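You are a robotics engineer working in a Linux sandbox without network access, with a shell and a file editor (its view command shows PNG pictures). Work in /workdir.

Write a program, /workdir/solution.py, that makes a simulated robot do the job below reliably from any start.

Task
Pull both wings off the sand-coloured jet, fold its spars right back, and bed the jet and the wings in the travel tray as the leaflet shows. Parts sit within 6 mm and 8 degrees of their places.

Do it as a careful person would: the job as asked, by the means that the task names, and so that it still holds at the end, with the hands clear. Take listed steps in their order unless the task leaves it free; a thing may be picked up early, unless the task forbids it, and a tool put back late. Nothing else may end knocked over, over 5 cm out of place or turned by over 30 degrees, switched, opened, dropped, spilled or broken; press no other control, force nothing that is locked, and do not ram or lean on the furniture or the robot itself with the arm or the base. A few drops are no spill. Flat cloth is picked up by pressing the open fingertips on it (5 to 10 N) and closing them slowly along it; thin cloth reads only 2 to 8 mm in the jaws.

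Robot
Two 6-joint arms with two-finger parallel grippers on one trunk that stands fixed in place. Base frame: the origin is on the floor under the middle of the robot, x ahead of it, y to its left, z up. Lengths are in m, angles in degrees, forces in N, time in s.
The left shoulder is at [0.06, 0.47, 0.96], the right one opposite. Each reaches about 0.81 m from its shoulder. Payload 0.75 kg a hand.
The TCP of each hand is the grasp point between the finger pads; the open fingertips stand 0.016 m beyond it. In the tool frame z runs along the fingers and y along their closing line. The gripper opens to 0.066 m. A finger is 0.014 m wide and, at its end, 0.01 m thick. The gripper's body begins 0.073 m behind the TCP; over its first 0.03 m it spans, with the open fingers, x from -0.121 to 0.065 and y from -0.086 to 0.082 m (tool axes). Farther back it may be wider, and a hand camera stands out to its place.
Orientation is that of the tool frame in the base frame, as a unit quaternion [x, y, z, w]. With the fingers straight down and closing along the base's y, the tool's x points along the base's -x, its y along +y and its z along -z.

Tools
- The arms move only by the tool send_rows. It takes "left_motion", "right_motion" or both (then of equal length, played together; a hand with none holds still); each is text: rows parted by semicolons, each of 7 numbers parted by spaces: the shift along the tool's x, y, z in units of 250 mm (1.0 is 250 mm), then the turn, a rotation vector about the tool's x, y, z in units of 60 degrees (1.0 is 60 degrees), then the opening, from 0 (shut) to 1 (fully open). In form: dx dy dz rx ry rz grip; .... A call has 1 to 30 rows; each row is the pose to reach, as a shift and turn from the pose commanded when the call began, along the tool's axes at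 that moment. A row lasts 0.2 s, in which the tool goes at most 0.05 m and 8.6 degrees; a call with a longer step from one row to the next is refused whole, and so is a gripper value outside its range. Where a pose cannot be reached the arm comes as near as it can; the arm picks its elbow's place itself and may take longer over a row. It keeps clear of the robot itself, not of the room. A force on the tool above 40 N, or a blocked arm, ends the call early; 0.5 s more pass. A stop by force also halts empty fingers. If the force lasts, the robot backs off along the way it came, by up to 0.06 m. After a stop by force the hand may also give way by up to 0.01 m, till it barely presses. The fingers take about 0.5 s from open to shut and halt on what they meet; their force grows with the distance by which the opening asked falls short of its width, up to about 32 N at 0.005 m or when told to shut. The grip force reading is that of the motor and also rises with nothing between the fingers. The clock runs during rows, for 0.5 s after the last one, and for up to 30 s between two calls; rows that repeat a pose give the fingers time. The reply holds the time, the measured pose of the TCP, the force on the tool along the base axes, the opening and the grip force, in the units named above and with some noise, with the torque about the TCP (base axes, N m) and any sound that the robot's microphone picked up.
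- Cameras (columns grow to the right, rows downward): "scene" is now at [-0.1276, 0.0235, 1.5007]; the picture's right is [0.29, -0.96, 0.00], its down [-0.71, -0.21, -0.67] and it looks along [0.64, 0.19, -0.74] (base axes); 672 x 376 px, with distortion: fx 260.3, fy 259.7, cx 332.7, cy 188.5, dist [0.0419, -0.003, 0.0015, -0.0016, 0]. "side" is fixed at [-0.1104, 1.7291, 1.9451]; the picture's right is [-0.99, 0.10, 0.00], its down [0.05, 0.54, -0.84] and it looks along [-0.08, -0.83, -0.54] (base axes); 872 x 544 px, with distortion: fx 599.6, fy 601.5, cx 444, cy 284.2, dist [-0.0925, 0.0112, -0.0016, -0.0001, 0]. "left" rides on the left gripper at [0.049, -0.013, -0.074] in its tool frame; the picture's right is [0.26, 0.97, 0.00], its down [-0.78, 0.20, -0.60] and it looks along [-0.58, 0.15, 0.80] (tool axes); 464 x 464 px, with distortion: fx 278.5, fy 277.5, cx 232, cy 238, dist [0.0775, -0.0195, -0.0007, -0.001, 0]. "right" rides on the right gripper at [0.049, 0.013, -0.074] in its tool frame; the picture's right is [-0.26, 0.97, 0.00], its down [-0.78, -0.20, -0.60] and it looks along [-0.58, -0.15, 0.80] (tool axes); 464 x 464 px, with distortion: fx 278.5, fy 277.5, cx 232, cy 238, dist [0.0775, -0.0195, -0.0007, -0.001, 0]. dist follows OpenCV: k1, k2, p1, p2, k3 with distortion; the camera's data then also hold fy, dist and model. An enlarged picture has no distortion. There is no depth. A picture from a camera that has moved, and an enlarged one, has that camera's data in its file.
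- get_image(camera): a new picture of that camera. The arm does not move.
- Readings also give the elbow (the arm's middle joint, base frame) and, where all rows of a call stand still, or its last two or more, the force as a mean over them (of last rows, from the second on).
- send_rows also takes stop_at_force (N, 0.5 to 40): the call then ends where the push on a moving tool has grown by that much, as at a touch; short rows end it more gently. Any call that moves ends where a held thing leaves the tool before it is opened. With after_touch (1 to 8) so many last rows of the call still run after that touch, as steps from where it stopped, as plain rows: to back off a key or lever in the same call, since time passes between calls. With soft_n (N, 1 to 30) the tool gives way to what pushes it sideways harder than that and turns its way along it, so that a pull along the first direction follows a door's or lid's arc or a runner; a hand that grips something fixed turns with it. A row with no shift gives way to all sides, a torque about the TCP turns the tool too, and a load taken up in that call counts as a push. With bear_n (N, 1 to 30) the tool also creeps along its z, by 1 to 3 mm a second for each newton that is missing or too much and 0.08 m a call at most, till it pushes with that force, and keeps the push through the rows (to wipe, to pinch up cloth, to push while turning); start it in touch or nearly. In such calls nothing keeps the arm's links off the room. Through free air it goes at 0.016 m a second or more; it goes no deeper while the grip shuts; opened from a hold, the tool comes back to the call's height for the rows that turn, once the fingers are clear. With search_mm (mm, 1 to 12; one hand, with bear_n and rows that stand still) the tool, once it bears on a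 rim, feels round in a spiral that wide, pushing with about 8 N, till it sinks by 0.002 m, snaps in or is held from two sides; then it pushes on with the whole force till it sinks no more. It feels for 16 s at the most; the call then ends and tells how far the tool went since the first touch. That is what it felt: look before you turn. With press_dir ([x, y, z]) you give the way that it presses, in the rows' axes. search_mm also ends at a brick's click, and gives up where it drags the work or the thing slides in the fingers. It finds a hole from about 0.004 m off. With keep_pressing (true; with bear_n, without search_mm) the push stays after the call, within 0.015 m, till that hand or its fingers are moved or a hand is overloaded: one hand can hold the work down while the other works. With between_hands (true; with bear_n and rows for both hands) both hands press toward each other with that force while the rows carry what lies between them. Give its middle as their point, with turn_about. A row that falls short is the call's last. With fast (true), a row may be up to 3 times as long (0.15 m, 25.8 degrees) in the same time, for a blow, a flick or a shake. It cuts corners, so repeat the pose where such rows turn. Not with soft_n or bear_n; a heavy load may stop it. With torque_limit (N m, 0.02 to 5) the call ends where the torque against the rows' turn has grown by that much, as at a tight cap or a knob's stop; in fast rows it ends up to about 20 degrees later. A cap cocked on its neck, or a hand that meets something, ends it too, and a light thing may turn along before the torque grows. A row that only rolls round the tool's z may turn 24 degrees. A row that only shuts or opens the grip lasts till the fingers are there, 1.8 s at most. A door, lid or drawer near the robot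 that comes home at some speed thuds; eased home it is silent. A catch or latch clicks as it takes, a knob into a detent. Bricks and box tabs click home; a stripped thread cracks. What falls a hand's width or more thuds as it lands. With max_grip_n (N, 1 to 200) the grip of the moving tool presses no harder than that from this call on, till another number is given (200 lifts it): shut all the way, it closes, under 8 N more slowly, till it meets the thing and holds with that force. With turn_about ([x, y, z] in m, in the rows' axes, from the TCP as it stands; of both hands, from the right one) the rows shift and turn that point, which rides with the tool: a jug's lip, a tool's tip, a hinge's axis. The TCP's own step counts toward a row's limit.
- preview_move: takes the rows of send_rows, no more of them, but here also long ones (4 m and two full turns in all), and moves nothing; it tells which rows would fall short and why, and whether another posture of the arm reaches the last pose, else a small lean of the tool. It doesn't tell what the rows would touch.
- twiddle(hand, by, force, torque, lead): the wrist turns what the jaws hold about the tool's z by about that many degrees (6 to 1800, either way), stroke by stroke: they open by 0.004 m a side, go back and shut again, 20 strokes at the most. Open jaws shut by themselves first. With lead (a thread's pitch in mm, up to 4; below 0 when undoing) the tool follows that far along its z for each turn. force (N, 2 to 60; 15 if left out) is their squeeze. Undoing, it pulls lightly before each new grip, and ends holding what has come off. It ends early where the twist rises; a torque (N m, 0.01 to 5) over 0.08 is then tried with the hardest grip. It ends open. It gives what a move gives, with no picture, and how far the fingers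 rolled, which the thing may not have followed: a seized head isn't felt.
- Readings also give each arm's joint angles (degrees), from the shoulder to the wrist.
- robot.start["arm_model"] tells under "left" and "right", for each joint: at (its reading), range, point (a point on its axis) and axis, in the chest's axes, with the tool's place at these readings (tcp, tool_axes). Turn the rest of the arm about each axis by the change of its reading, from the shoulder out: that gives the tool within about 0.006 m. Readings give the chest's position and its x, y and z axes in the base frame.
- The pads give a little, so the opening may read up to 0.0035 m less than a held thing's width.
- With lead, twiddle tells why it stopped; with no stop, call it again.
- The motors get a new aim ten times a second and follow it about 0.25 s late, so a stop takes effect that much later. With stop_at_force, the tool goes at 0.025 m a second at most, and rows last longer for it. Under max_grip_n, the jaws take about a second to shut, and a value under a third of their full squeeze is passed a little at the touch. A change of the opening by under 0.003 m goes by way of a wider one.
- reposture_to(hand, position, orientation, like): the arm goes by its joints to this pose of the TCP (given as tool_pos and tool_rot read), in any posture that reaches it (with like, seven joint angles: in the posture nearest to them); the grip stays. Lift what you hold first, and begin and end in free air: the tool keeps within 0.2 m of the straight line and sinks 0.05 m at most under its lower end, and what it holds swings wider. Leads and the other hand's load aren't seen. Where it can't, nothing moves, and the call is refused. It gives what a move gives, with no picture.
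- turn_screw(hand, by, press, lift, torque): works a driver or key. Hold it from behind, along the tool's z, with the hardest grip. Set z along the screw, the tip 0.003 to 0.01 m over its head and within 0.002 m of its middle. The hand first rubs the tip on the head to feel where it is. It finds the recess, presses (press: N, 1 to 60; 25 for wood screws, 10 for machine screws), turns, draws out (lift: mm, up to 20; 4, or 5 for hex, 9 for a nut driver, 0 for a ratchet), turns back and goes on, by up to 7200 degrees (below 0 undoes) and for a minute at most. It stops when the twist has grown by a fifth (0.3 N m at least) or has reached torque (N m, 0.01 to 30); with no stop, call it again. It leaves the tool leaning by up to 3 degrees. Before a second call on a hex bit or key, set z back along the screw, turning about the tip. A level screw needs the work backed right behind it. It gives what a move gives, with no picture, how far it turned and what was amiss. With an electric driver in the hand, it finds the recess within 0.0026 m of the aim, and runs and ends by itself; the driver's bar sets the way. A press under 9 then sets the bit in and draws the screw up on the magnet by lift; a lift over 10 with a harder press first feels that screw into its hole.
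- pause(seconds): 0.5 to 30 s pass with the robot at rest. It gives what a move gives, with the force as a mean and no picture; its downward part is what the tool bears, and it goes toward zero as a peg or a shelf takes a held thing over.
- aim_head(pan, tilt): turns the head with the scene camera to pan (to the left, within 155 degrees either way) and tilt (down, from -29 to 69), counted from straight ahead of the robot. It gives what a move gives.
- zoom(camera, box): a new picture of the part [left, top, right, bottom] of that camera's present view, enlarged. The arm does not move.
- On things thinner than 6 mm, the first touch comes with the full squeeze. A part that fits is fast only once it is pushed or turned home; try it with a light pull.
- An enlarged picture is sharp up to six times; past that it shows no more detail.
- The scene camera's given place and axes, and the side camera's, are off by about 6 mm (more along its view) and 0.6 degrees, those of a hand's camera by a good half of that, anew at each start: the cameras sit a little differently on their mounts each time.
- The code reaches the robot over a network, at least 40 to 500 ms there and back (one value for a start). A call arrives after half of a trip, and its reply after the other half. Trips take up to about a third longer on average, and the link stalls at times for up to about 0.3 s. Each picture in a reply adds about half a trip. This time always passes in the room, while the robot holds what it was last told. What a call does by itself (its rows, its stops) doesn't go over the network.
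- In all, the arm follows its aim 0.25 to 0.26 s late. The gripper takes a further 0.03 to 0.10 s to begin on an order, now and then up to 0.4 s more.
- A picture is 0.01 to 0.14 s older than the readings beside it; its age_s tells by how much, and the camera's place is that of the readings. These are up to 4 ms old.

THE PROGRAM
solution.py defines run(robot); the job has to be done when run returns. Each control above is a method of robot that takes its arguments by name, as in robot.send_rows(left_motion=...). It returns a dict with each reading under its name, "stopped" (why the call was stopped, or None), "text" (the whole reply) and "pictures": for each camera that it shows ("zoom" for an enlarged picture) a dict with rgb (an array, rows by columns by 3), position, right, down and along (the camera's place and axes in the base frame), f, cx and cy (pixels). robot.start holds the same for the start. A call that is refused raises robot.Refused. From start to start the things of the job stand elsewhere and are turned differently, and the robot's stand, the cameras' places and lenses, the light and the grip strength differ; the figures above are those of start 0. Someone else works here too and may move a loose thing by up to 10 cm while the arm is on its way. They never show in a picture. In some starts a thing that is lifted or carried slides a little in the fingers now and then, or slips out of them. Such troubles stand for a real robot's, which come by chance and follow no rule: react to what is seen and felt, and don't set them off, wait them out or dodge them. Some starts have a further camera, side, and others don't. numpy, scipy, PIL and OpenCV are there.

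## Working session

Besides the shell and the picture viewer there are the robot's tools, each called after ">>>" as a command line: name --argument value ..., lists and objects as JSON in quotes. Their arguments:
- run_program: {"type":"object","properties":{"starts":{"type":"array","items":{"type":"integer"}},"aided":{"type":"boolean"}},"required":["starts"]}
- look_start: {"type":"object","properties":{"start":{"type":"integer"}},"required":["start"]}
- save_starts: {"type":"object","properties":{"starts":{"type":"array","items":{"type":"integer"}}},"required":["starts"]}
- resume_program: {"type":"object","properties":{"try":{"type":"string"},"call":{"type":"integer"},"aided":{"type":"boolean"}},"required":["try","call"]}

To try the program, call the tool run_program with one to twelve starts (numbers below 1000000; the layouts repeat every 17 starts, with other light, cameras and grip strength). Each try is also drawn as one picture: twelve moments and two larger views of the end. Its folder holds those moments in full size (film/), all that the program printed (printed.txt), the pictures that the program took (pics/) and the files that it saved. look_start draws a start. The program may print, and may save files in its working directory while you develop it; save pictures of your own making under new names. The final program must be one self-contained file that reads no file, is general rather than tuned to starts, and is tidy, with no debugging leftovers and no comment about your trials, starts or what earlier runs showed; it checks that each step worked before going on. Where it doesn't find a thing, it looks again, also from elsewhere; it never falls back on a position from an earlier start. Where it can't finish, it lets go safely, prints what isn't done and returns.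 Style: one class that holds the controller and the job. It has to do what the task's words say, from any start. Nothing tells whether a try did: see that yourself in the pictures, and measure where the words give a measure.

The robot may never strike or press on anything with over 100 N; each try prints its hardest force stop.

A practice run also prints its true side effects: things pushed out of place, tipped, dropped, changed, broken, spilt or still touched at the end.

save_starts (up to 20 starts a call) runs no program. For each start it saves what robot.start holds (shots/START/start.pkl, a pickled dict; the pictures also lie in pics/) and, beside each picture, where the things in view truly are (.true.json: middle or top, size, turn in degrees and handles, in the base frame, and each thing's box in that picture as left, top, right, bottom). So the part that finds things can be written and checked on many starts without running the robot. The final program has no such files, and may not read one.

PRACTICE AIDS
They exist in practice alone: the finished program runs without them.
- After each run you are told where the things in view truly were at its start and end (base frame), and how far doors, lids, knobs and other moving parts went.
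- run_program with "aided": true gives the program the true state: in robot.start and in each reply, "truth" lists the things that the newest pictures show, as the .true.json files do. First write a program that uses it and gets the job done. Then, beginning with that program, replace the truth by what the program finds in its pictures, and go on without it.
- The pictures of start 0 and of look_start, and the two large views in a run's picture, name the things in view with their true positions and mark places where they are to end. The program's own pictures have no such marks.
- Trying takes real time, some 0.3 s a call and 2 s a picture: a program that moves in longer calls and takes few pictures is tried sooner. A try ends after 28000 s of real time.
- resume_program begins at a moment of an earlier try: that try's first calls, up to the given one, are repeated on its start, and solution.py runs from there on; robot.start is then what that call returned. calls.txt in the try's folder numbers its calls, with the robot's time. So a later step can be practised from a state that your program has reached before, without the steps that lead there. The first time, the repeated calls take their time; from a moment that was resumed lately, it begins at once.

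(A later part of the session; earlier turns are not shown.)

```bash
cd /workdir; cat src/50_look.py src/60_find.py
```

```text
    # ------------------------------------------------------------ looking

    def shoot(self, camera, box=None):
        if box is None:
            return read_view(self.robot.get_image(camera=camera)["pictures"][camera])
        return read_view(self.robot.zoom(camera=camera, box=[float(v) for v in box])["pictures"]["zoom"])

    def balance(self, camera, view):
        gains = self.gains.get(camera)
        gains = colour_gains(view) if gains is None else gains
        self.gains[camera] = gains
        develop(view, np.ones(3) if gains is None else gains)

    def screens(self, *without):
        """The things on the board, as (pose, solids) pairs."""
        things = [thing for thing in (self.tray, self.jet, *self.wings.values())
                  if thing is not None and not any(thing is other for other in without)]
        return [(thing.pose, thing.solids) for thing in things]

    def grid_screens(self):
        return self.screens(self.tray) + [(self.tray.pose, TRAY_SPACE)]

    def register(self, view, spread, lost):
        """Fit a hand's view to the board; the fit's step corrects the tool's pose. Where the view
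        may be lost by a square of the grid, it is first fitted to what does not repeat."""
        pivot = shift(*view.tool[:3, 3])

        def sighted(lines, things):
            groups = visible(view, lines, np.eye(4), self.grid_screens(), within=2.3 * view.pose[2, 3])
            for thing in things:
                if thing is None or any(thing is arm.load for arm in self.arms):
                    continue
                groups += moved(thing.pose, visible(view, thing.edges, thing.pose, self.screens(), 0.5))
            return [(view, moved(inverse(pivot), groups))]

        start = pivot
        if lost:
            marks, reach = sighted(MAT_EDGES, (self.tray, self.jet)), np.linalg.cholesky(spread[:3, :3])
            fits = [align(shift(*reach @ step) @ pivot, marks, pivot, spread, (12, 8, 5, 3))
                    for step in product(range(-3, 4), range(-3, 4), (-1.3, 0, 1.3))
                    if np.linalg.norm(step) < 3.4]
            start = max(fits, key=lambda fit: fit.score).pose
        fit = align(start, sighted(GRID + MAT_EDGES, [self.tray]), pivot, spread, (5, 3, 2))
        fit.step = gap(pivot, pivot @ inverse(fit.pose) @ pivot)
        fit.good = fit.score > 0.4 and fit.support.sum() > 25
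        if lost:
            check = align(fit.pose, marks, fit.pose, 1e-6 * np.eye(6), [3])
            fit.good &= check.score > 0.5 and check.support.sum() > 40
        return fit

    def find_workplace(self):
        """Find the board with the scene camera, and register that camera to it."""
        for pan, tilt in ((0, 48), (0, 40), (15, 50), (-15, 50)):
            self.reply = self.robot.aim_head(pan=pan, tilt=tilt)
            self.wide = self.shoot("scene")
            develop(self.wide, np.ones(3))
            score, board = find_board(self.wide)
            if score < 0.25:
                continue
            self.base = self.head = inverse(board)
            self.tray = new_tray(TRAY_ON_MAT)
            for spans, groups, reaches in (([(-428, 428)], MAT_EDGES, (30, 20, 14, 9, 6, 4)),
                                           ([(-10, 428), (-428, -10)], GRID + MAT_EDGES, (5, 3, 2, 2))):
                views = [self.scene_view(rectangle((-168, 168), span, 0)) for span in spans]
                sightings = [(view, visible(view, groups, np.eye(4), self.grid_screens()))
                             for view in views]
                fit = align(np.eye(4), sightings, np.eye(4), np.diag([400.0] * 3 + [2, 2, 9]), reaches)
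                self.head = inverse(fit.pose) @ self.head
            if fit.score > 0.3:
                eye = self.wide.pose[:3, 3]
                level = turn("z", heading(self.head))
                self.base = shift(*place(self.head, eye) - place(level, eye)) @ level
                return fit
        raise Trouble("the board with the tray is not to be seen")

    def scene_view(self, points):
        """An enlarged picture from the scene camera that takes in these points."""
        pixels = project(self.wide, place(inverse(self.head), points))
        size = self.wide.size
        half = size / 2 * np.clip((np.ptp(pixels, axis=0) / size).max() * 1.05, 1 / 6, 1)
        middle = np.clip((pixels.min(0) + pixels.max(0)) / 2, half, size - half)
        view = self.shoot("scene", np.r_[middle - half, middle + half])
        view.pose = self.head @ view.pose
        self.balance("scene", view)
        for arm in (self.left, self.right):
            view.screens.append((self.tool(arm), hand_solids(arm.side, round(self.width(arm)))))
        return view

    def find_fingers(self, arm):
        """Measure where the hand's camera sits, from the outline of the open fingers."""
        view = self.shoot(arm.name)
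        develop(view, np.ones(3))
        view.pose = np.eye(4)
        outline = moved(inverse(arm.mount), finger_edges(self.width(arm)))
        spread = np.diag([3.0, 3, 3, 0.3, 0.3, 0.3]) ** 2
        fits = [align(shift(x, y), [(view, outline)], np.eye(4), spread, (2.5, 1.5, 0.8))
                for x, y in product((-6, -3, 0, 3, 6), repeat=2)]
        best = max(fits, key=lambda fit: fit.score)
        if best.score > 0.6:
            arm.camera = arm.mount @ inverse(best.pose)
        return best

    def hand_view(self, arm):
        """A picture from a hand's camera, registered to the board. It also calibrates the arm."""
        view = self.shoot(arm.name)
        joints = backward(inverse(arm.shoulder) @ view.pose @ inverse(arm.mount))
        if arm.looked_from is not None:
            stays = np.r_[np.ones(15), np.exp(-np.abs(joints - arm.looked_from).sum() / 60 - 0.05)
                          * np.ones(6)]
            arm.errors = arm.errors * stays
            arm.doubt = arm.doubt * np.outer(stays, stays) + np.diag((1 - stays ** 2) * ARM_SPREAD ** 2)
        arm.looked_from = joints

        def refresh():
            view.tool = self.true_pose(arm, joints)
            view.pose = view.tool @ arm.camera
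            if arm.load is not None:
                arm.load.pose = view.tool @ arm.hold
            view.screens = [(view.tool, hand_solids(arm.side, round(self.width(arm)))[:2])]
            slopes = np.array([gap(view.tool, self.true_pose(arm, joints, arm.errors + 0.01 * change))
                               for change in np.eye(21)]).T / 0.01
            return slopes, slopes @ arm.doubt @ slopes.T

        slopes, spread = refresh()
        self.balance(arm.name, view)
        before = arm.errors, arm.doubt
        if np.trace(spread[3:, 3:]) > 1.5 ** 2:
            spin = grid_turn(view)
            if spin is not None:
                self.learn(arm, slopes[3:], spin, 0.16 * np.eye(3))
                slopes, spread = refresh()
        view.fit = self.register(view, spread, lost=np.trace(spread[:3, :3]) > 6 ** 2)
        view.sure = view.fit.good
        if view.sure:
            noise = np.linalg.inv(view.fit.told + 1e-4 * np.eye(6))
            self.learn(arm, slopes, (spread + noise) @ np.linalg.solve(spread, view.fit.step), noise)
        else:
            arm.errors, arm.doubt = before
        refresh()
        return view

    def look_around(self, arm, point, bearings=(-55, 55, 0)):
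        """Views of a point by a hand's camera from several sides, with the wrist turned each time."""
        views = []
        for bearing in bearings:
            poses, costs = [], []
            for angle, spin in product((15, 30, 45, 55), range(0, 360, 30)):
                sight = -slanted(self.bearing(arm, point) + bearing * min(1, 30 / angle), angle)
                aimed = tool_at(point - 150 * sight, sight, slanted(spin, 90)) @ turn("y", 20)
                poses.append(shift(*point - 230 * sight - place(aimed, arm.camera[:3, 3])) @ aimed)
                twist = self.joints_for(arm, poses[-1])[5]
                costs.append(self.strain(arm, poses[-1]) + abs(angle - 30) / 20
                             + abs(twist - 1.4 * bearing) / 60 + max(0, 130 - poses[-1][2, 3]) / 10)
            if np.isfinite(min(costs)):
                arm.opening = FULL_OPENING
                self.travel(arm, poses[np.argmin(costs)], height=140)
                views.append(self.hand_view(arm))
        return [view for view in views if view.sure]

    def calibrate(self, arm, point):
        """Look at the board until the arm's errors are known. Gives the views."""
        self.find_fingers(arm)
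        for shifted in ((0, 0, 0), (-60, 0, 0), (-40, 80 * arm.side, 0)):
            views = self.look_around(arm, point + shifted)
            if len(views) > 1:
                return views
            arm.errors, arm.doubt = np.zeros(21), np.diag(ARM_SPREAD ** 2.0)
        raise Trouble(f"the {arm.name} hand's camera does not make out the board")

    # ------------------------------------------------------------ finding the things

    def fit(self, thing, views, spread, reaches, start=None):
        """Fit a thing to some views. It strays from where it is believed to be by the spread."""
        others, backdrops = self.screens(thing), self.screens(thing, self.tray)
        fit = Record(pose=thing.pose if start is None else start)
        for stage in (reaches[:-1], reaches[-1:]):
            own = [] if "wing" in thing.name else [(fit.pose, thing.solids)]
            sightings = [(view, visible(view, thing.edges, fit.pose, others + own, 0.5, backdrops))
                         for view in views]
            fit = align(fit.pose, sightings, thing.pose, np.diag(np.square(spread)), stage)
        fit.worth = (fit.support - 0.3).sum()
        return fit

    def find_tray(self, views):
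        """Measure the tray where it was, and else look for it all over the board."""
        spread, reaches = (60, 60, 0.1, 0.05, 0.05, 20), (6, 4, 3, 2)
        best = self.fit(self.tray, views, spread, reaches)
        if best.score < 0.5:
            evidence = [(view, np.clip(view.warm, -0.4, 0.4) * unscreened(view, [])) for view in views]
            for _, pose in search(evidence, TRAY_PLAN, TRAY_RIM - 8, 3, range(-45, 46, 3)):
                fit = self.fit(self.tray, views, spread, reaches, shift(z=-pose[2, 3]) @ pose)
                best = max(best, fit, key=lambda fit: fit.worth)
        self.tray.pose = best.pose

    def find_jet(self, views):
        """Measure the jet where it was, and else look for it all over the board."""
        def fits(pose):
            level = shift(z=self.ground(pose[:3, 3]) - pose[2, 3]) @ levelled(pose)
            standing = self.fit(new_jet(level, self.spars), views, (15, 15, 2, 1.5, 1.5, 8), (9, 6, 3, 2))
            tipped = self.fit(new_jet(standing.pose, self.spars), views, (15, 15, 12, 8, 8, 8), (9, 6, 3, 2))
            tipped.worth *= 0.85
            return [standing, tipped]

        last, self.jet = self.jet, None
        options = fits(last.pose) if last else []
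        if not options or options[0].score < 0.6:
            evidence = [(view, view.sand * unscreened(view, [(np.eye(4), LEAFLET_SPACE)])) for view in views]
            for _, pose in search(evidence, JET_PLAN, 52, 4, range(0, 360, 4)):
                options += fits(pose)
        best = max(options, key=lambda fit: fit.worth)
        if best.score > 0.3 and best.support.sum() > 40:
            self.jet = new_jet(best.pose, self.spars)

    def measure_spars(self, views):
        jet = self.jet
        screens = self.screens(jet) + [(jet.pose, JET_SOLIDS)]

        def worth(side, angle):
            outline = moved(spar_frame(side, angle), SPAR_EDGES)
            sightings = [(view, visible(view, outline, jet.pose, screens, 0)) for view in views]
            return (align(jet.pose, sightings, jet.pose, 1e-6 * np.eye(6), [2.5]).support - 0.25).sum()

        for side in SIDES:
            angle = max(np.arange(0, SPAR_FOLD + 1, 3), key=partial(worth, side))
            angle = max(angle + np.arange(-2, 2.1, 0.5), key=partial(worth, side))
            if worth(side, angle) > 4:
                self.spars[side] = angle
        jet.solids = new_jet(jet.pose, self.spars).solids

    def find_wings(self, views, last):
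        """Measure the wings where they were, and else look for them all over the board, either way
        up, the plainer one first."""
        for _ in SIDES:
            screens = self.screens(self.tray) + [(np.eye(4), LEAFLET_SPACE)]
            evidence = {1: [(view, view.sand * unscreened(view, screens + [(self.tray.pose, TRAY_WALLS)]))
                            for view in views],
                        -1: [(view, view.grey * unscreened(view, screens + [(self.tray.pose, TRAY_SPACE)]))
                             for view in views]}
            missing = sorted(SIDES.keys() - self.wings.keys())
            options = [self.weigh_wing(side, pose, True, views, evidence)
                       for side in missing for pose in self.wing_places(side, last.get(side))]
            plain = any(wing.score > 0.58 and wing.worth > 1.2 for wing in options)
            guesses = [(side, last[side].pose, False) for side in missing if side in last]
            guesses += [] if plain else self.wing_guesses(missing, evidence)
            options += [self.weigh_wing(*guess, views, evidence) for guess in guesses]
            best = max(options, key=lambda wing: wing.worth)
            for _ in range(2):
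                if not best.level and best.score < 0.72:
                    best = max([best] + [self.weigh_wing(best.side, nudge(best.pose, step), False, views, evidence)
                                         for step in JOLTS], key=lambda wing: wing.worth)
            if best.worth > 0.25 and best.score > 0.2:
                self.wings[best.side] = best

    def wing_places(self, side, last):
        """Where a wing may well lie level: in its bed, on its spar, or on the mat where it was."""
        poses = [self.tray.pose @ WING_BEDS[side]]
        if self.jet is not None:
            poses.append(self.jet.pose @ spar_frame(side, self.spars[side]) @ WING_ON_SPAR @ handed(side))
        if last is not None and lean(last.pose) < 4 and abs(last.pose[2, 3] - WING_ON_MAT) < 5:
            flip = turn("x", 0 if last.pose[2, 2] > 0 else 180)
            poses.append(shift(z=WING_ON_MAT - last.pose[2, 3]) @ levelled(last.pose) @ flip)
        return poses

    def wing_guesses(self, sides, evidence):
        """Rough poses of wings, and whether they would lie level there."""
        found = []
        for side, (face, height) in product(sides, ((1, WING_ON_MAT), (-1, WING_ON_MAT),
                                                    (1, 25), (-1, 25), (1, 48), (-1, 48))):
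            flip = turn("x", 90 - 90 * face)
            outline = place(flip @ handed(side), [(x, y, 0) for x, y in WING])
            shapes = [(outline * (1.12, 1.25, 1), -0.5), (outline, 1)]
            found += [(score, side, pose @ flip) for score, pose in search(evidence[face], shapes, height, 4)]
        guesses, top = [], max(score for score, *_ in found)
        for score, side, pose in found:
            if score > 0.5 * top and self.misfit(new_wing(side, pose)) < 22:
                guesses.append((side, pose, False))
                if pose[2, 3] == WING_ON_MAT:
                    guesses += [(side, shift(z=height) @ pose, True)
                                for height in {0.0, float(self.ground(pose[:3, 3]))}]
        return guesses

    def weigh_wing(self, side, pose, level, views, evidence):
        """A wing fitted from a guess, with what speaks for it: its colour, its edges and seams,
        and that it rests on something."""
        wing = new_wing(side, pose)
        fit = self.fit(wing, views, (10, 10, 0.5, 0.4, 0.4, 8) if level else (12, 12, 12, 10, 10, 10),
                       (8, 5, 3, 2))
        wing.pose, wing.level, wing.score = fit.pose, level, fit.score
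        face = place(wing.pose @ handed(side), WING_FACE)
        cover = sum(sample(picture, project(view, face)).mean()
                    for view, picture in evidence[1 if wing.pose[2, 2] > 0 else -1])
        wing.worth = ((cover + min(fit.worth / 60, 8 * cover)) * (1.1 if level else 1)
                      / (1 + (max(0, self.misfit(wing) - 4) / 8) ** 2))
        return wing

    def misfit(self, wing):
        """How far a wing floats clear of all things, or is sunk in them."""
        skin = skin_of(wing.pose, wing.solids)[::4]
        height = (skin[:, 2] - self.ground(skin)).min()
        room = min(clearance(pose, solids, skin) for pose, solids in self.screens(wing))
        return max(min(room, height), -height, -room - 4)

    def ground(self, points):
        """The height of what lies under points: the tray's floor, the mat, the table or nothing."""
        in_tray = (np.abs(place(inverse(self.tray.pose), points)[..., :2]) < TRAY).all(-1)
        on_mat = (np.abs(points[..., :2]) < MAT).all(-1)
        return np.select([in_tray, on_mat, points[..., 0] > TABLE_EDGE], [TRAY_FLOOR, 0.0, TABLE], -700.0)

    def follow(self, arm, thing, with_scene=False, doubt=3.0):
        """Look at a thing with a hand's camera and correct its pose, and the hold on it."""
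        views = [self.hand_view(arm)]
        if with_scene:
            views.append(self.scene_view(place(thing.pose, corners_of(thing))))
        resting = thing is not arm.load and lean(thing.pose) < 1.5 and doubt <= 3
        spread = doubt * np.array([1, 1, 0.3, 0.3, 0.3, 1] if resting else [1] * 6)
        fit = self.fit(thing, views, spread, (2.5 * doubt, 4, 2.5, 1.5))
        if fit.score < 0.7:
            pivot = views[0].tool if thing is arm.load else thing.pose
            for step in JOLTS:
                start = pivot @ nudge(np.eye(4), step) @ inverse(pivot) @ thing.pose
                other = self.fit(thing, views, 3 * spread, (8, 5, 4, 2.5, 1.5), start)
                fit = other if other.worth > 1.15 * fit.worth + 2 else fit
        if fit.score < 0.42 or fit.support.sum() < 12:
            if not with_scene:
                return self.follow(arm, thing, True, doubt)
            raise Trouble(f"the {thing.name} is not where it should be")
        thing.pose = fit.pose
        if thing is arm.load:
            arm.hold = inverse(views[0].tool) @ fit.pose
        return fit

    def follow_jet(self, arm, way):
        """Look how far the jet came along as something on it was pulled some way."""
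        jet, before = self.jet, self.jet.pose
        views = [self.hand_view(arm), self.scene_view(place(before, corners_of(jet)))]
        jet.pose = max((self.fit(jet, views, (30, 30, 2, 2, 2, 8), (9, 6, 3, 2), shift(*part * way) @ before)
                        for part in np.linspace(0, 1, 5)), key=lambda fit: fit.worth).pose
        return gap(before, jet.pose)[:3] @ way / (way @ way)

    def follow_tray(self):
        """Look whether the tray was moved. Gives by how much."""
        before = self.tray.pose
        self.find_tray([self.scene_view(rectangle((-200, 230), (-440, 20), 20))])
        if (apart(before, self.tray.pose) < (3, 1)).all():
            self.tray.pose = before
        return self.tray.pose @ inverse(before)

    def overview(self):
        """Park the arms and take enlarged pictures of both halves of the board."""
        for arm in self.arms:
            self.park(arm)
        return [self.scene_view(rectangle((-200, 230), span, 20)) for span in ((-30, 470), (-440, 20))]

    def start_up(self):
        for arm in self.arms:
            self.begin(arm)
        self.find_workplace()
        self.find_things(self.overview())
        self.calibrate(self.right, self.tray.pose[:3, 3] + (-20, 60, 0))
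        self.park(self.right)
        return self.calibrate(self.left, np.array([0.0, 230, 0]))

    def find_things(self, views):
        last, self.wings = self.wings, {}
        self.find_tray(views)
        self.find_jet(views)
        if self.jet is not None:
            self.measure_spars(views)
        self.find_wings(views, last)

    def survey(self, views=()):
        """Find all things anew. The scene camera cannot tell how high a wing lies, so a hand's
        camera looks too unless the wing lies level where it was believed to be."""
        last, views = self.wings, self.overview() + list(views)
        self.find_things(views)
        doubtful = [wing for side, wing in self.wings.items() if not wing.level or wing.score < 0.5
                    or side not in last or (apart(last[side].pose, wing.pose) > (8, 4)).any()]
        if self.jet is None or len(self.wings) < 2 or lean(self.jet.pose) > 6:
            doubtful.append(self.jet)
        views = views[:2]
        for thing in doubtful:
            point = np.array([0.0, 200, 0]) if thing is None else thing.pose[:3, 3]
            arm = self.left if place(inverse(self.base), point)[1] > 0 else self.right
            self.clear_the_way(arm)
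            views += self.look_around(arm, point, (-55, 55))
        if doubtful:
            self.wings.update(last)
            self.find_things(views)
```

```bash
cd /workdir; cat src/70_plan.py src/90_job.py
```

```text
    # ------------------------------------------------------------ planning

    def strain(self, arm, poses):
        """What it costs an arm to take these poses: more near its limits, endless beyond them."""
        joints = self.joints_for(arm, poses)
        room = np.minimum(joints - JOINT_LOW, JOINT_HIGH - joints)
        return np.where(room > 0, 1.5 * np.clip(1 - room / 25, 0, 1) ** 2, np.inf).sum(-1)

    def obstacles(self, *without):
        """Points on the things."""
        return np.vstack([skin_of(*screen) for screen in self.screens(*without)])

    def crowding(self, arm, poses, opening, obstacles):
        """What it costs a hand to pass these poses: more near things, endless where it touches."""
        solids, points = hand_solids(arm.side, round(opening)), hand_points(arm.side, round(opening))
        body, room = np.vstack([each.corners for each in solids[2:]]), np.inf
        for pose in poses:
            x, _, z = place(arm.shoulder @ forward(self.joints_for(arm, pose)), points).T
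            near = obstacles[np.abs(obstacles - pose[:3, 3]).max(1) < 220]
            room = min(room, clearance(pose, solids[:2], near), clearance(pose, solids[2:], near) - 3,
                       place(pose, body)[:, 2].min() - 10, np.maximum(x - STAND_FRONT, z - STAND_TOP).min(),
                       self.leeway(place(pose, points)).min() - 5)
            if room < 0.5:
                return np.inf
        return max(0.0, 7 - room) / 3

    def leeway(self, points):
        """How far points stay from the leaflet, the wall and the robot's stand."""
        x, _, z = np.moveaxis(place(inverse(self.base), points), -1, 0)
        return np.min([depth(LEAFLET_SPACE, points), points[..., 1] - WALL,
                       np.maximum(x - STAND_FRONT, z - STAND_TOP)], axis=0)

    def tip_height(self, pose, opening):
        tips = fingertips(pose, opening)
        return (tips[:, 2] - self.ground(tips)).min()

    def free_spots(self, thing):
        """The poses on the mat at which a thing can be set down clear of the others."""
        if thing is self.jet:
            poses, probes = spots_on_mat(WHEELS, 0), corners_of(thing)
            scale, margin = (1, 1, 1), 14
        else:
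            feet = place(handed(thing.side), [(-35, -30, 0), (-25, 35, 0), (20, -30, 0), (20, 15, 0)])
            poses = spots_on_mat(feet, WING_ON_MAT)
            probes = place(handed(thing.side), [*WING_FACE[::12], *[(x, y, 0) for x, y in WING]])
            scale, margin = (1, 1, 0.7), 18
        others = np.vstack([self.obstacles(thing, *self.wings_on_jet() * (thing is self.jet)),
                            skin_of(self.tray.pose, TRAY_SPACE)])
        tree = cKDTree(np.unique(np.round(others * scale / 4), axis=0) * 4)
        probes = spread_over(poses, probes)
        free = np.isinf(tree.query(probes * scale, distance_upper_bound=margin)[0])
        return poses[(free & (self.leeway(probes) > margin)).all(1)]

    def stops(self, thing):
        """The free spots that lie between the arms."""
        spots = self.free_spots(thing)
        x, y, _ = place(inverse(self.base), spots[:, :3, 3]).T
        return spots[np.hypot(x - 60, np.abs(y) + 470) < (820 if thing is self.jet else 690)]

    def grips_for(self, thing):
        if thing is self.jet:
            return fin_grips()
        if any(arm.load is thing for arm in self.arms):
            return wing_grips(thing.side, 1, WING_ON_MAT, STATIONS)
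        room = max(WING_ON_MAT, thing.pose[2, 3] - self.ground(thing.pose[:3, 3]))
        outer = (36, 50) if thing.pose[2, 3] > TRAY_RIM else ()
        return wing_grips(thing.side, np.sign(thing.pose[2, 2]), room, STATIONS + outer)

    def plan(self, thing, goals, wishes=0.0, stops=(), grips=None, arms=None):
        """The first leg, as (arm, grip, pose), of the cheapest way to bring a thing to one of some
        goals, each with its cost. On the way it may be set down at stops and taken up anew."""
        held = [(arm, changed(arm.grip, pose=inverse(arm.hold))) for arm in self.arms if arm.load is thing]
        options = held + list(product(arms or self.arms, grips or self.grips_for(thing)))
        poses = np.array([thing.pose, *goals, *stops])
        final = np.r_[np.inf, wishes + np.zeros(len(goals)), np.full(len(stops), np.inf)]
        cost = np.array([self.strain(arm, poses @ grip.pose)
                         + self.strain(arm, shift(z=35) @ poses @ grip.pose) / 2
                         + grip.cost / 2 + self.failures[arm.name, grip.key] for arm, grip in options])
        cost[[self.tip_height(thing.pose @ grip.pose, grip.opening) < -5 for _, grip in options], 0] = np.inf
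        if held:
            cost[:, 0] = np.r_[0, np.full(len(options) - 1, np.inf)]
        obstacles, checked = self.obstacles(thing), {(0, 0)} if held else set()
        while chain := cheapest_chain(cost, final):
            fresh = [link for link in chain if link not in checked]
            for option, spot in fresh:
                arm, grip = options[option]
                way_in = [poses[spot] @ grip.pose @ shift(z=-back) for back in (0, 12, 30)]
                opening = grip.width + 7 if spot == chain[-1][1] else grip.opening
                cost[option, spot] += self.crowding(arm, way_in, opening, obstacles)
                checked.add((option, spot))
            if fresh:
                continue
            for (option, start), (_, end) in zip(chain[::2], chain[1::2]):
                arm, grip = options[option]
                if thing is self.jet and not grips and not self.jet_path(arm, grip.pose, *poses[[start, end]]):
                    cost[option, end if start == 0 else start] = np.inf
                    break
            else:
                return *options[chain[0][0]], poses[chain[1][1]]
        raise NoWay(f"no way was found to move the {thing.name}")

    def jet_path(self, arm, grip, start, goal):
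        """Poses that take the jet low and level from above its start to above its goal, or None."""
        low = all(self.ground(place(pose, WHEELS)).max() <= 0 for pose in (start, goal))
        start, goal = (shift(z=(22 if low else 48) - pose[2, 3]) @ levelled(pose) for pose in (start, goal))
        short = (heading(goal) - heading(start) + 180) % 360 - 180
        touching = [wing for wing in self.wings.values()
                    if clearance(self.jet.pose, self.jet.solids, skin_of(wing.pose, wing.solids)) < 5]
        obstacles = self.obstacles(self.jet, *touching)
        for swing, back in product((short, short - np.copysign(360, short)), (0, WRIST)):
            pivot = shift(*place(grip, (0, 0, -back)))
            step = np.r_[gap(start @ pivot, goal @ pivot)[:3], 0, 0, swing]
            count = int(max(np.linalg.norm(step[:3]) / 30, abs(swing) / 6)) + 1
            path = np.array([nudge(start @ pivot, step * k / count) @ inverse(pivot) for k in range(count + 1)])
            if (abs(swing) < 200 and np.isfinite(self.strain(arm, path @ grip)).all()
                    and np.abs(np.diff(self.joints_for(arm, path @ grip), axis=0)).max() < 25
                    and self.leeway(spread_over(path, corners_of(self.jet))).min() > 10
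                    and all(clearance(pose, self.jet.solids, obstacles) > 5 for pose in path[1::2])
                    and np.isfinite(self.crowding(arm, path[1::2] @ grip, 2, obstacles))):
                return list(path)
        return None

    def wings_on_jet(self):
        """The wings that the jet bears, the highest first."""
        def borne(wing):
            skin = skin_of(wing.pose, wing.solids)
            skin = skin[skin[:, 2] > self.jet.pose[2, 3] + 28]
            return len(skin) and clearance(self.jet.pose, self.jet.solids, skin - 3 * UP) < 4

        return sorted(filter(borne, self.wings.values()), key=lambda wing: -wing.pose[2, 3])

    def aloft(self, wing):
        corners = place(wing.pose, corners_of(wing))
        return (corners[:, 2] - self.ground(corners)).min() > 8

    def on_spar(self, wing):
        spars = self.jet.solids[len(JET_SOLIDS):]
        return clearance(self.jet.pose, spars, skin_of(wing.pose, wing.solids)) < -0.5

    def ways_off(self, wing):
        """The poses to which a wing can be drawn off the jet, and how much it rubs on the way.
        From a spar it comes off along its span."""
        jet, skin = self.jet, skin_of(wing.pose, wing.solids)[::3]
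        ways = [UP] + [slanted(bearing, angle) for bearing in range(0, 360, 20) for angle in (50, 87)]
        if self.on_spar(wing):
            ways = [unit((wing.pose @ handed(wing.side) @ turn("z", -WING_SWEEP))[:3, 0] * (1, 1, 0))]
        rooms = np.array([[clearance(jet.pose, jet.solids, skin + way * step) for step in range(4, 140, 4)]
                          for way in ways])
        rubbing = np.clip(3 - rooms, 0, None).sum(1)
        best = [k for k in rubbing.argsort()[:10] if rubbing[k] < rubbing.min() + 8]
        return ([shift(*ways[k] * (4 * (rooms[k] < 5).sum() + 14)) @ wing.pose for k in best],
                rubbing[best] / 3)

    def between_hands(self, wing, spots):
        """Whether, with the jet at some spots, a wing on it lies to the left of its fins."""
        points = spread_over(spots, [place(inverse(self.jet.pose), wing.pose[:3, 3]), (0, -140, 60)])
        return points[:, 0, 1] > points[:, 1, 1] + 30

    def ease(self, arm, thing, grips, spots):
        """For each of some spots of the jet, what it costs an arm to take the jet there by the
        easiest of some grips, or to take a wing on it and draw it off."""
        ends = [thing.pose] + ([] if thing is self.jet else self.ways_off(thing)[0][:1])
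        obstacles, least = self.obstacles(thing), np.full(len(spots), np.inf)
        for grip in grips:
            hand = hand_solids(arm.side, round(grip.opening))
            room = min(clearance(thing.pose @ grip.pose @ shift(z=-back), hand, obstacles)
                       for back in (0, 12, 30))
            if room > 1.5:
                strain = sum(self.strain(arm, spots @ (inverse(self.jet.pose) @ end @ grip.pose)) for end in ends)
                least = np.minimum(least, strain + grip.cost / 2 + max(0, 7 - room) / 3)
        return least

    def finger_path(self, points, fronts, obstacles):
        """An arm, and the poses in which its shut fingers touch some points in turn: with their
        side, from the given fronts, or with their tips where the fronts are None."""
        finger, best = skin_of(np.eye(4), hand_solids(1, 0)[:2]), (np.inf, None, None)
        for arm, angle, spin in product(self.arms, (0, 12, 24, 34, 42, 50), range(0, 360, 30)):
            upright = tool_at(np.zeros(3), -slanted(self.bearing(arm, points[0]), angle), slanted(spin, 90))
            skin = place(upright, finger)
            if fronts is None:
                tips = points - skin[skin[:, 2].argmin()] * (0.5, 0.5, 1)
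            else:
                side = skin[np.abs(skin[:, 2] - 7) < 3]
                tips = points - 7 * UP - (side @ fronts.T).min(0)[:, None] * fronts
            path = [shift(*tip) @ upright for tip in tips]
            cost = (angle / 30) ** 2 + self.strain(arm, np.array([*path, shift(z=40) @ path[0]])).max()
            if cost < best[0]:
                cost += self.crowding(arm, path[::4], 0, obstacles)
                best = min(best, (cost, arm, path), key=lambda choice: choice[0])
        if best[1] is None:
            raise NoWay("the fingers cannot get there")
        return best[1:]

    def bearing(self, arm, point):
        """The direction from a point to an arm's shoulder."""
        x, y, _ = (self.base @ arm.shoulder)[:3, 3] - point
        return np.degrees(np.arctan2(y, x))

    def meeting(self, giver, taker):
        """Where, low over the mat, a held wing can pass to the other hand, and that hand's grip."""
        def effort(arm, tools):
            lowest = spread_over(tools, hand_points(arm.side, 66)[:64])[..., 2].min(1)
            return (self.strain(arm, tools) + self.strain(arm, tools @ shift(z=-70))
                    + np.where(lowest > 20, 0, np.inf))

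        wing, obstacles, hold = giver.load, self.obstacles(giver.load), inverse(giver.hold)
        poses = np.array([shift(x, y, z) @ turn("z", swivel) @ turn("x", tilt + giver.side * 90) @ turn("z", spin)
                          for x, y, z, swivel, tilt, spin in
                          product((-80, -10), (70, 140), (90, 130, 180), (-25, 0, 25), (-25, 0, 25), range(0, 360, 30))])
        given = (effort(giver, poses @ hold) + poses[:, 2, 3] / 40
                 + np.abs(self.joints_for(giver, poses @ hold)[:, 5]) / 200)
        poses, given = poses[np.isfinite(given)], given[np.isfinite(given)]
        giving = skin_of(hold, hand_solids(giver.side, round(self.width(giver))))
        choices = []
        for grip in wing_grips(wing.side, 1, 5, STATIONS, (0, 10, 18, 25, 33)):
            room = clearance(grip.pose, hand_solids(taker.side, round(grip.opening)), giving)
            cost = (given + effort(taker, poses @ grip.pose) + grip.cost + max(0, 18 - room) / 4
                    + self.failures[taker.name, grip.key])
            choices += [(cost[k], poses[k], grip) for k in cost.argsort()[:20] if room > 6 and cost[k] < np.inf]
        for _, pose, grip in sorted(choices, key=lambda choice: choice[0]):
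            if clearance(pose, wing.solids, obstacles) > 15 and not any(
                    self.crowding(arm, [tool, tool @ shift(z=-70)], FULL_OPENING, obstacles)
                    for arm, tool in ((giver, pose @ hold), (taker, pose @ grip.pose))):
                return pose, grip
        raise NoWay(f"the {wing.name} cannot be handed over")

    # ------------------------------------------------------------ the job

    def bedded(self, thing, slack=1.0):
        if thing is None:
            return False
        distance, angle = apart(self.beds(thing)[0][0], thing.pose)
        return distance < 4 * slack and angle < (2.5 if thing is self.jet else 5) * slack

    def unfolded(self):
        return [side for side in SIDES if self.jet.spars[side] < SPAR_FOLD - 0.6 - 0.7 * self.folds[side]]

    def undone(self):
        """What is left to do, in words."""
        if self.jet is None:
            return ["the jet was not found"]
        return ([f"the {SIDES[side]} spar is not folded" for side in self.unfolded()]
                + ["the jet is not in its bed"] * (not self.bedded(self.jet))
                + [f"the {name} wing is not in its bed" for side, name in SIDES.items()
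                   if not self.bedded(self.wings.get(side))])

    def next_steps(self):
        """The steps that may come next, the best first, each with what it is done to."""
        if self.jet is None:
            return []
        borne = self.wings_on_jet()
        aloft = list(filter(self.aloft, borne))
        tight = [wing for wing in aloft if self.tries["take_off", wing.name]
                 or self.on_spar(wing) and not wing.level]
        loose = sorted((wing for wing in self.wings.values() if not self.bedded(wing)),
                       key=lambda wing: (-round(wing.pose[2, 3] / 5), wing.pose[1, 3]))
        steps = [(self.take_off, wing) for wing in borne if not any(wing is other for other in tight)]
        if aloft:
            return (steps + list(product([self.work_loose, self.bring_jet_between, self.take_off], tight))
                    + list(product([self.bring_jet_nearer, self.drag], aloft)))
        if self.unfolded():
            return steps + list(product([self.fold], self.unfolded()))
        if not self.bedded(self.jet):
            return steps + [(self.stow, self.jet)] + list(product([self.lay_aside], loose))
        return ([(self.stow if wing.pose[2, 2] > 0 else self.turn_over, wing) for wing in loose]
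                + list(product([self.lay_aside], (wing for wing in loose if not wing.level)))
                + list(product([self.drag], loose)))

    def stow(self, thing):
        self.deliver(thing, *self.beds(thing), self.stops(thing))

    def take_step(self):
        """Do the first of the next steps that can be done. One that was tried often comes last,
        and one that only makes way for another counts as four tries."""
        steps = {(step.__name__, getattr(thing, "name", thing)): partial(step, thing)
                 for step, thing in self.next_steps()}
        for key in sorted(steps, key=lambda key: self.tries[key] // 4):
            count = 4 if key[0] in ("drag", "lay_aside", "bring_jet_nearer", "bring_jet_between") else 1
            self.tries[key] += count
            try:
                steps[key]()
                return
            except NoWay:
                self.tries[key] -= count
                if any(arm.load for arm in self.arms):
                    raise
        raise Trouble("no step can be done as things seem to lie")

    def put_down(self, arm):
        """Lower what a hand holds till it rests on whatever is under it."""
        thing = arm.load
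        skin = skin_of(arm.goal @ arm.hold, thing.solids)[::3]
        drop, most = 0, min((skin[:, 2] - self.ground(skin)).min(), self.tip_height(arm.goal, self.width(arm)))
        while drop < min(most, 400) - 2 and all(clearance(pose, solids, skin - drop * UP) > 3
                                                for pose, solids in self.screens(thing)):
            drop += 2
        self.move(arm, shift(z=-drop) @ arm.goal, pace=6, stop_at_force=12)

    def recover(self):
        """After a step that failed, put down what is still held, let go and draw back."""
        for arm in self.arms:
            if arm.parked:
                continue
            if arm.grip is not None:
                self.failures[arm.name, arm.grip.key] += 1
            arm.goal = self.tool(arm)
            if arm.load is not None and self.width(arm) > 0.5 * arm.grip.width:
                with suppress(Trouble):
                    self.put_down(arm)
            with suppress(Trouble):
                self.release(arm)
            arm.load = None

    def work(self):
        """Look and do the next step, till the job is seen to be done or the steps are used up."""
        undone, views = ["the board was not made out"], None
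        for steps_left in reversed(range(MOST_STEPS + 1)):
            try:
                views = self.start_up() if views is None else []
                self.survey(views)
                undone = self.undone()
                if not undone or not steps_left:
                    break
                self.take_step()
            except (Trouble, self.robot.Refused) as trouble:
                print(f"A step failed: {trouble}.")
                self.recover()
        for arm in self.arms:
            self.park(arm)
        print(f"Not done: {'; '.join(undone)}." if undone else
              "Done: the spars are folded, and the jet and both wings are in the tray.")


def run(robot):
    JetPacker(robot).work()
```

```bash
cd /workdir; cat src/80_skills.py; cat dev/e_press.py; cat dev/e_pry.py
```

```text
    # ------------------------------------------------------------ handling

    def pick(self, arm, thing, grip):
        """Take a thing by a grip, and look at it twice on the way in."""
        def target(back=0.0):
            return thing.pose @ grip.pose @ shift(z=-back)

        arm.opening, arm.grip = grip.opening, grip
        self.travel(arm, target(80))
        self.follow(arm, thing)
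        self.settle(arm, target(35), within=3, tries=2, pace=20)
        self.follow(arm, thing)
        self.settle(arm, target(12), within=1.5, tries=4)
        if self.tip_height(target(), grip.opening) < 1.5:
            self.move(arm, target(), shift(z=-5) @ target(), pace=4)
        else:
            self.settle(arm, target(), within=1.2, tries=4, pace=5)
        self.close_on(arm, thing, grip)

    def close_on(self, arm, thing, grip):
        self.set_jaws(arm, 0, max_grip_n=grip.force)
        if abs(self.width(arm) - grip.width) > max(1.4, 0.17 * grip.width):
            raise Trouble(f"the fingers missed the {thing.name}")
        arm.load, arm.grip, arm.hold = thing, grip, inverse(self.tool(arm)) @ thing.pose

    def release(self, arm, back=45.0):
        """Open just enough, and draw the hand back."""
        if arm.load is not None:
            arm.load.pose, arm.load = self.tool(arm) @ arm.hold, None
        self.set_jaws(arm, self.width(arm) + (7 if self.width(arm) > 15 else 20))
        self.move(arm, arm.goal @ shift(z=-12), pace=5)
        self.move(arm, arm.goal @ shift(z=12 - back), pace=15)

    def holding(self, arm, pose, height=0.0):
        """The tool's pose that brings what it holds to a pose, or some height above it."""
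        return shift(z=height) @ pose @ inverse(arm.hold)

    def lift(self, arm, height):
        self.move(arm, shift(z=height) @ self.tool(arm), pace=6)
        self.follow(arm, arm.load)

    def carry(self, arm, pose):
        """Take the held wing to a pose, as low as there is room for it and the hand."""
        solids = hand_solids(arm.side, round(self.width(arm))) + carried(arm.hold, arm.load.solids)
        corners, obstacles = np.vstack([each.corners for each in solids]), self.obstacles(arm.load)

        def room(tool):
            return min(clearance(tool, solids, obstacles), place(tool, corners)[:, 2].min())

        goal = self.holding(arm, pose)
        needed = min(18, room(self.tool(arm)) - 1, room(goal) - 1)
        for height in (60, 80, 110, 150, 200):
            if min(map(room, self.route(arm, goal, height))) > needed:
                break
        self.travel(arm, goal, height, pace=30)

    def hover(self, arm, goal, height, within):
        """Bring the held thing over its goal, by sight, till none of it is off to the side."""
        thing = arm.load
        for _ in range(5):
            self.settle(arm, self.holding(arm, goal, height), within=0.6 * within, tries=8)
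            self.follow(arm, thing, with_scene=thing is self.jet)
            miss = place(thing.pose, corners_of(thing)) - place(goal, corners_of(thing))
            if np.abs(miss[:, :2]).max() < within:
                break

    def set_wing_down(self, arm, goal):
        """Carry the held wing to a spot on the mat or to its bed, and let go."""
        wing = arm.load
        self.carry(arm, shift(z=35) @ goal)
        self.follow(arm, wing)
        if self.ground(goal[:3, 3]) > 0:
            goal = self.follow_tray() @ goal
            self.hover(arm, goal, max(0, 30 - goal[2, 3]), 1.0)
            self.settle(arm, self.holding(arm, goal, 1), within=0.8, tries=5, pace=3)
        else:
            self.settle(arm, self.holding(arm, goal, 12), within=3, tries=2)
            height = max(0.5, -self.tip_height(self.holding(arm, goal), self.width(arm)))
            self.settle(arm, self.holding(arm, goal, height), within=2, tries=2, pace=4)
        self.release(arm)
        self.follow(arm, wing, with_scene=True, doubt=4)

    def set_jet_down(self, arm, goal):
        """Carry the held jet low and level to a spot on the mat or to its bed, and let go."""
        jet, bedding = self.jet, self.ground(goal[:3, 3]) > 0
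        path = self.jet_path(arm, inverse(arm.hold), jet.pose, goal)
        if path is None:
            raise Trouble("there is no room to carry the jet")
        riders = [(wing, inverse(jet.pose)) for wing in self.wings_on_jet() if self.aloft(wing)]
        self.lift(arm, min(20, path[0][2, 3] - jet.pose[2, 3]))
        for stage in [path[:1]] + [path[first:first + 6] for first in range(1, len(path), 6)]:
            self.move(arm, *[self.holding(arm, pose) for pose in stage], pace=14)
            self.follow(arm, jet, with_scene=bedding)
        if bedding:
            goal = self.follow_tray() @ goal
            self.hover(arm, goal, 14, 1.5)
        self.settle(arm, self.holding(arm, goal, 3), within=1.5, tries=3, pace=4)
        self.move(arm, self.holding(arm, goal, -1), pace=3)
        self.release(arm, 60)
        for wing, seat in riders:
            wing.pose = jet.pose @ seat @ wing.pose

    def deliver(self, thing, goals, wishes=0.0, stops=()):
        """Do the next leg of a thing's way: take it unless it is held, carry it, set it down."""
        arm, grip, goal = self.plan(thing, goals, wishes, stops)
        self.clear_the_way(arm)
        if arm.load is not thing:
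            self.pick(arm, thing, grip)
            if thing is not self.jet:
                self.lift(arm, 30)
        if thing is self.jet:
            self.set_jet_down(arm, goal)
        else:
            self.set_wing_down(arm, goal)

    def clear_the_way(self, arm):
        for other in self.arms:
            if other is not arm:
                self.park(other)

    def take_off(self, wing):
        """Pull a wing off the jet with one hand, and lay it aside."""
        arm, grip, goal = self.plan(wing, *self.ways_off(wing))
        way = goal[:3, 3] - wing.pose[:3, 3]
        first = way * min(1, 40 / np.linalg.norm(way))
        self.clear_the_way(arm)
        self.pick(arm, wing, grip)
        self.follow(arm, wing)
        for rise in (0, 14):
            self.move(arm, shift(z=rise) @ self.tool(arm), shift(*first + rise * UP) @ self.tool(arm), pace=5)
            if self.follow_jet(arm, first) < 0.7:
                break
        else:
            raise Trouble(f"the {wing.name} sits tight")
        self.move(arm, shift(*way - first) @ arm.goal, pace=5)
        self.follow(arm, wing)
        self.lift(arm, 25)
        self.lay_aside(wing)

    def tug(self, path, patience):
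        """Draw the wing in the left hand through some poses on the jet in the right one. The soft arm
        pulls the harder the farther its command leads, and the lead grows while the wing sticks.
        Tells whether the wing got to the end."""
        arm, holder = self.arms
        path = inverse(self.jet.pose) @ np.array(path) @ inverse(arm.hold)
        lead = reached = stuck = 0
        while stuck < patience and reached < len(path) - 1:
            tools = self.tool(holder) @ holder.hold @ path
            at = np.linalg.norm(tools[:, :3, 3] - self.tool(arm)[:3, 3], axis=1).argmin()
            lead = np.clip(lead + 10 - 10 * max(0, at - reached), 8, 55)
            reached, stuck = max(reached, at), 0 if at > reached else stuck + 1
            onward = unit(np.gradient(tools[:, :3, 3], axis=0)[at]) * lead * (at < len(path) - 1)
            self.move(arm, shift(*onward) @ tools[at], pace=4)
        self.move(arm, self.tool(arm), pace=6)
        self.follow(holder, self.jet)
        self.follow(arm, arm.load)
        return stuck < patience

    def work_loose(self, wing):
        """Pull a tight wing off its spar with the left hand, while the right one holds the jet by a
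        fin. A wing that does not come is first swung forward about its root."""
        def straight():
            way = self.ways_off(wing)[0][0][:3, 3] - wing.pose[:3, 3]
            return [shift(*step * unit(way)) @ wing.pose for step in np.arange(0, np.linalg.norm(way) + 15, 5)]

        jet, (arm, holder) = self.jet, self.arms
        if not self.on_spar(wing) or not self.between_hands(wing, np.array([jet.pose]))[0]:
            raise NoWay(f"the {wing.name} is not on a spar between the hands")
        _, grip, _ = self.plan(wing, *self.ways_off(wing), grips=pulling_grips(wing.side), arms=[arm])
        _, hold, _ = self.plan(jet, [jet.pose], grips=fin_grips(20), arms=[holder])
        seat = inverse(jet.pose) @ wing.pose
        self.clear_the_way(holder)
        self.pick(holder, jet, hold)
        self.follow(holder, jet)
        wing.pose = jet.pose @ seat
        self.pick(arm, wing, grip)
        if not self.tug(straight(), 4):
            root = wing.pose @ handed(wing.side) @ shift(-62, -20)
            self.tug([root @ turn("z", angle) @ inverse(root) @ wing.pose for angle in range(0, 37, 3)], 16)
            self.tug(straight(), 6)
        if clearance(jet.pose, jet.solids, skin_of(wing.pose, wing.solids)) < 1:
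            raise Trouble(f"the {wing.name} did not come off")
        holder.goal = self.tool(holder)
        self.release(holder, 60)
        self.lift(arm, 25)
        self.lay_aside(wing)

    def lay_aside(self, wing):
        """Lay a wing on the mat, away from the room that the jet needs next to the tray."""
        spots = self.free_spots(wing)
        if wing.pose[2, 2] < 0:
            spots = spots @ turn("x", 180)
        self.deliver(wing, spots, (400 - spots[:, 1, 3]) / 100 + np.abs(spots[:, 0, 3] + 60) / 100)

    def bring_jet_nearer(self, wing):
        """Set the jet where the left hand can pull a wing off it with ease."""
        spots = self.free_spots(self.jet)
        self.shift_jet(spots, self.ease(self.left, wing, self.grips_for(wing), spots))

    def bring_jet_between(self, wing):
        """Set the jet where one hand can hold it while the other pulls a wing off its spar."""
        spots = self.free_spots(self.jet)
        spots = spots[self.between_hands(wing, spots) & self.on_spar(wing)]
        self.shift_jet(spots, self.ease(self.left, wing, pulling_grips(wing.side), spots)
                       + self.ease(self.right, self.jet, fin_grips(20), spots))

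    def shift_jet(self, spots, ease):
        """Take the jet to an easy spot nearby, keeping the wings on it away from the table's edge."""
        seats = place(inverse(self.jet.pose), [wing.pose[:3, 3] for wing in self.wings_on_jet()])
        risk = np.clip(TABLE_EDGE + 130 - spread_over(spots, seats)[..., 0].min(1), 0, None) / 10
        moves = np.array([apart(self.jet.pose, spot) @ (0.01, 0.02) for spot in spots])
        self.deliver(self.jet, spots, 3 * ease + moves + risk)

    def fold(self, side):
        """Push a spar back with the shut fingers."""
        jet = self.jet
        spars = np.array([jet.pose @ spar_frame(side, angle) for angle in
                          np.linspace(jet.spars[side] - 12, SPAR_FOLD + 9 + 3 * self.folds[side], 9)])
        arm, path = self.finger_path(spread_over(spars, [SPAR_TOUCH])[:, 0], spars[:, :3, :3] @ SPAR_FRONT,
                                     np.vstack([self.obstacles(jet), skin_of(jet.pose, JET_SOLIDS)]))
        path = self.reach_with_fingers(arm, jet, path)
        self.settle(arm, path[0], within=1.5, tries=3, pace=5)
        self.folds[side] += 1
        self.move(arm, *path[1:], pace=4)
        self.move(arm, path[-2], path[-2] @ shift(z=-60), pace=10)

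    def reach_with_fingers(self, arm, thing, path):
        """Bring the shut fingers over the start of a path. Gives the path as the thing is seen."""
        self.clear_the_way(arm)
        before, arm.opening = thing.pose, FULL_OPENING
        self.travel(arm, path[0] @ shift(z=-70))
        self.follow(arm, thing)
        self.set_jaws(arm, 0)
        path = [thing.pose @ inverse(before) @ pose for pose in path]
        self.settle(arm, shift(z=18) @ path[0], within=2, tries=3)
        return path

    def drag(self, wing):
        """Slide a wing that cannot be gripped to an easier place, with the fingertips on it."""
        obstacles = self.obstacles(wing)

        def ease(way):
            rooms = [clearance(shift(*part * way) @ wing.pose, wing.solids, obstacles) for part in (0.3, 0.6, 1)]
            return sum(rooms) - np.linalg.norm(wing.pose[:2, 3] + way[:2] - (-60, 120))

        way = max((60 * slanted(bearing, 90) for bearing in range(0, 360, 15)), key=ease)
        points = place(wing.pose @ handed(wing.side), [(x, -6 - 0.2 * x, 0) for x in (-45, -12, 25)])
        for point in sorted(points, key=lambda point: -point @ way):
            with suppress(NoWay):
                arm, path = self.finger_path(point + 3 * UP + np.outer(np.linspace(0, 1, 5), way), None, obstacles)
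                path = self.reach_with_fingers(arm, wing, path)
                self.move(arm, path[0], *[shift(z=-9) @ pose for pose in path], pace=4)
                self.move(arm, path[-1] @ shift(z=-50), pace=10)
                return
        raise NoWay(f"the {wing.name} is out of reach")

    def turn_over(self, wing):
        """Turn an upside-down wing over by passing it from one hand to the other."""
        grips = wing_grips(wing.side, -1, WING_ON_MAT, [22])
        giver, grip, _ = self.plan(wing, [shift(z=30) @ wing.pose], grips=grips)
        taker = self.left if giver is self.right else self.right
        self.clear_the_way(giver)
        self.pick(giver, wing, grip)
        self.lift(giver, 30)
        pose, grip = self.meeting(giver, taker)
        self.carry(giver, pose)
        taker.opening, taker.grip = grip.opening, grip
        wing.pose = self.tool(giver) @ giver.hold
        self.travel(taker, wing.pose @ grip.pose @ shift(z=-80), height=220)
        for back in (40, 15, 0):
            self.follow(taker, wing, doubt=8 if back == 40 else 3)
            self.settle(taker, wing.pose @ grip.pose @ shift(z=-back), within=1.5, tries=4)
        self.close_on(taker, wing, grip)
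        self.release(giver, 70)
        self.park(giver)
        self.follow(taker, wing)
        self.stow(wing)

    def beds(self, thing):
        """A thing's place in the tray, and its cost. Where the hand has no room, a wing may be let
        go at the height of the pegs, or a little aslant."""
        if thing is self.jet:
            return [self.tray.pose @ JET_BED], 0.0
        bed, ways = self.tray.pose @ WING_BEDS[thing.side], list(product((0, 4, 7), (0, -4, 4, -8, 8)))
        return ([bed @ shift(z=height + 0.3 * abs(roll)) @ turn("x", roll) for height, roll in ways],
                np.array([0.6 * height + 0.7 * abs(roll) for height, roll in ways]))

def experiment(s):
    spots=s.free_spots(s.jet); want=shift(-40,140)@turn('z',90)
    for _ in range(3):
        s.deliver(s.jet,spots,np.array([apart(want,p)@(0.1,0.3) for p in spots]),s.stops(s.jet)); s.survey()
        if apart(want,s.jet.pose)[1]<20: break
    s.snap(); print(s.robot.n,s.cmp(s.jet))

def run(robot):
    e=Traced(robot)
    try:
        e.survey(e.start_up()); s=e; spots=s.free_spots(s.jet); want=shift(-30,200)@turn('z',-30)
        s.deliver(s.jet,spots,np.array([apart(want,p)@(0.1,0.2) for p in spots])); s.survey(); wing=s.wings[1]; jet=s.jet
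        holder,hold,_=s.plan(jet,[jet.pose],grips=[g for g in fin_grips() if g.key[1]==1],arms=[s.right])
        pivot=jet.pose@spar_frame(1,0)
        poses=np.array([pivot@turn('z',-a)@inverse(pivot)@wing.pose for a in np.linspace(-10,14,5)])
        pts=spread_over(poses,[(35,-0.6,0)])[:,0]; fronts=poses[:,:3,:3]@np.array([0.364,0.931,0]); fronts=unit(fronts*(1,1,0))
        s.arms=[s.left]; arm,path=s.finger_path(pts-5*UP,fronts,np.vstack([s.obstacles(wing,jet),skin_of(jet.pose,JET_SOLIDS),place(jet.pose@hold.pose,hand_points(-1,2))])); s.arms=s.left,s.right
        print(hold.key,lean(path[0]),[p[:3,3] for p in path])
        s.park(s.left); s.pick(holder,jet,hold); s.clear_the_way=lambda a:None
        path=s.reach_with_fingers(arm,wing,path); s.settle(arm,path[0],within=1.5,tries=3,pace=5); s.move(arm,path[1],pace=4); s.scene_view(place(jet.pose,corners_of(jet)))
        print('calls',e.robot.n)
    finally: e.save()
```

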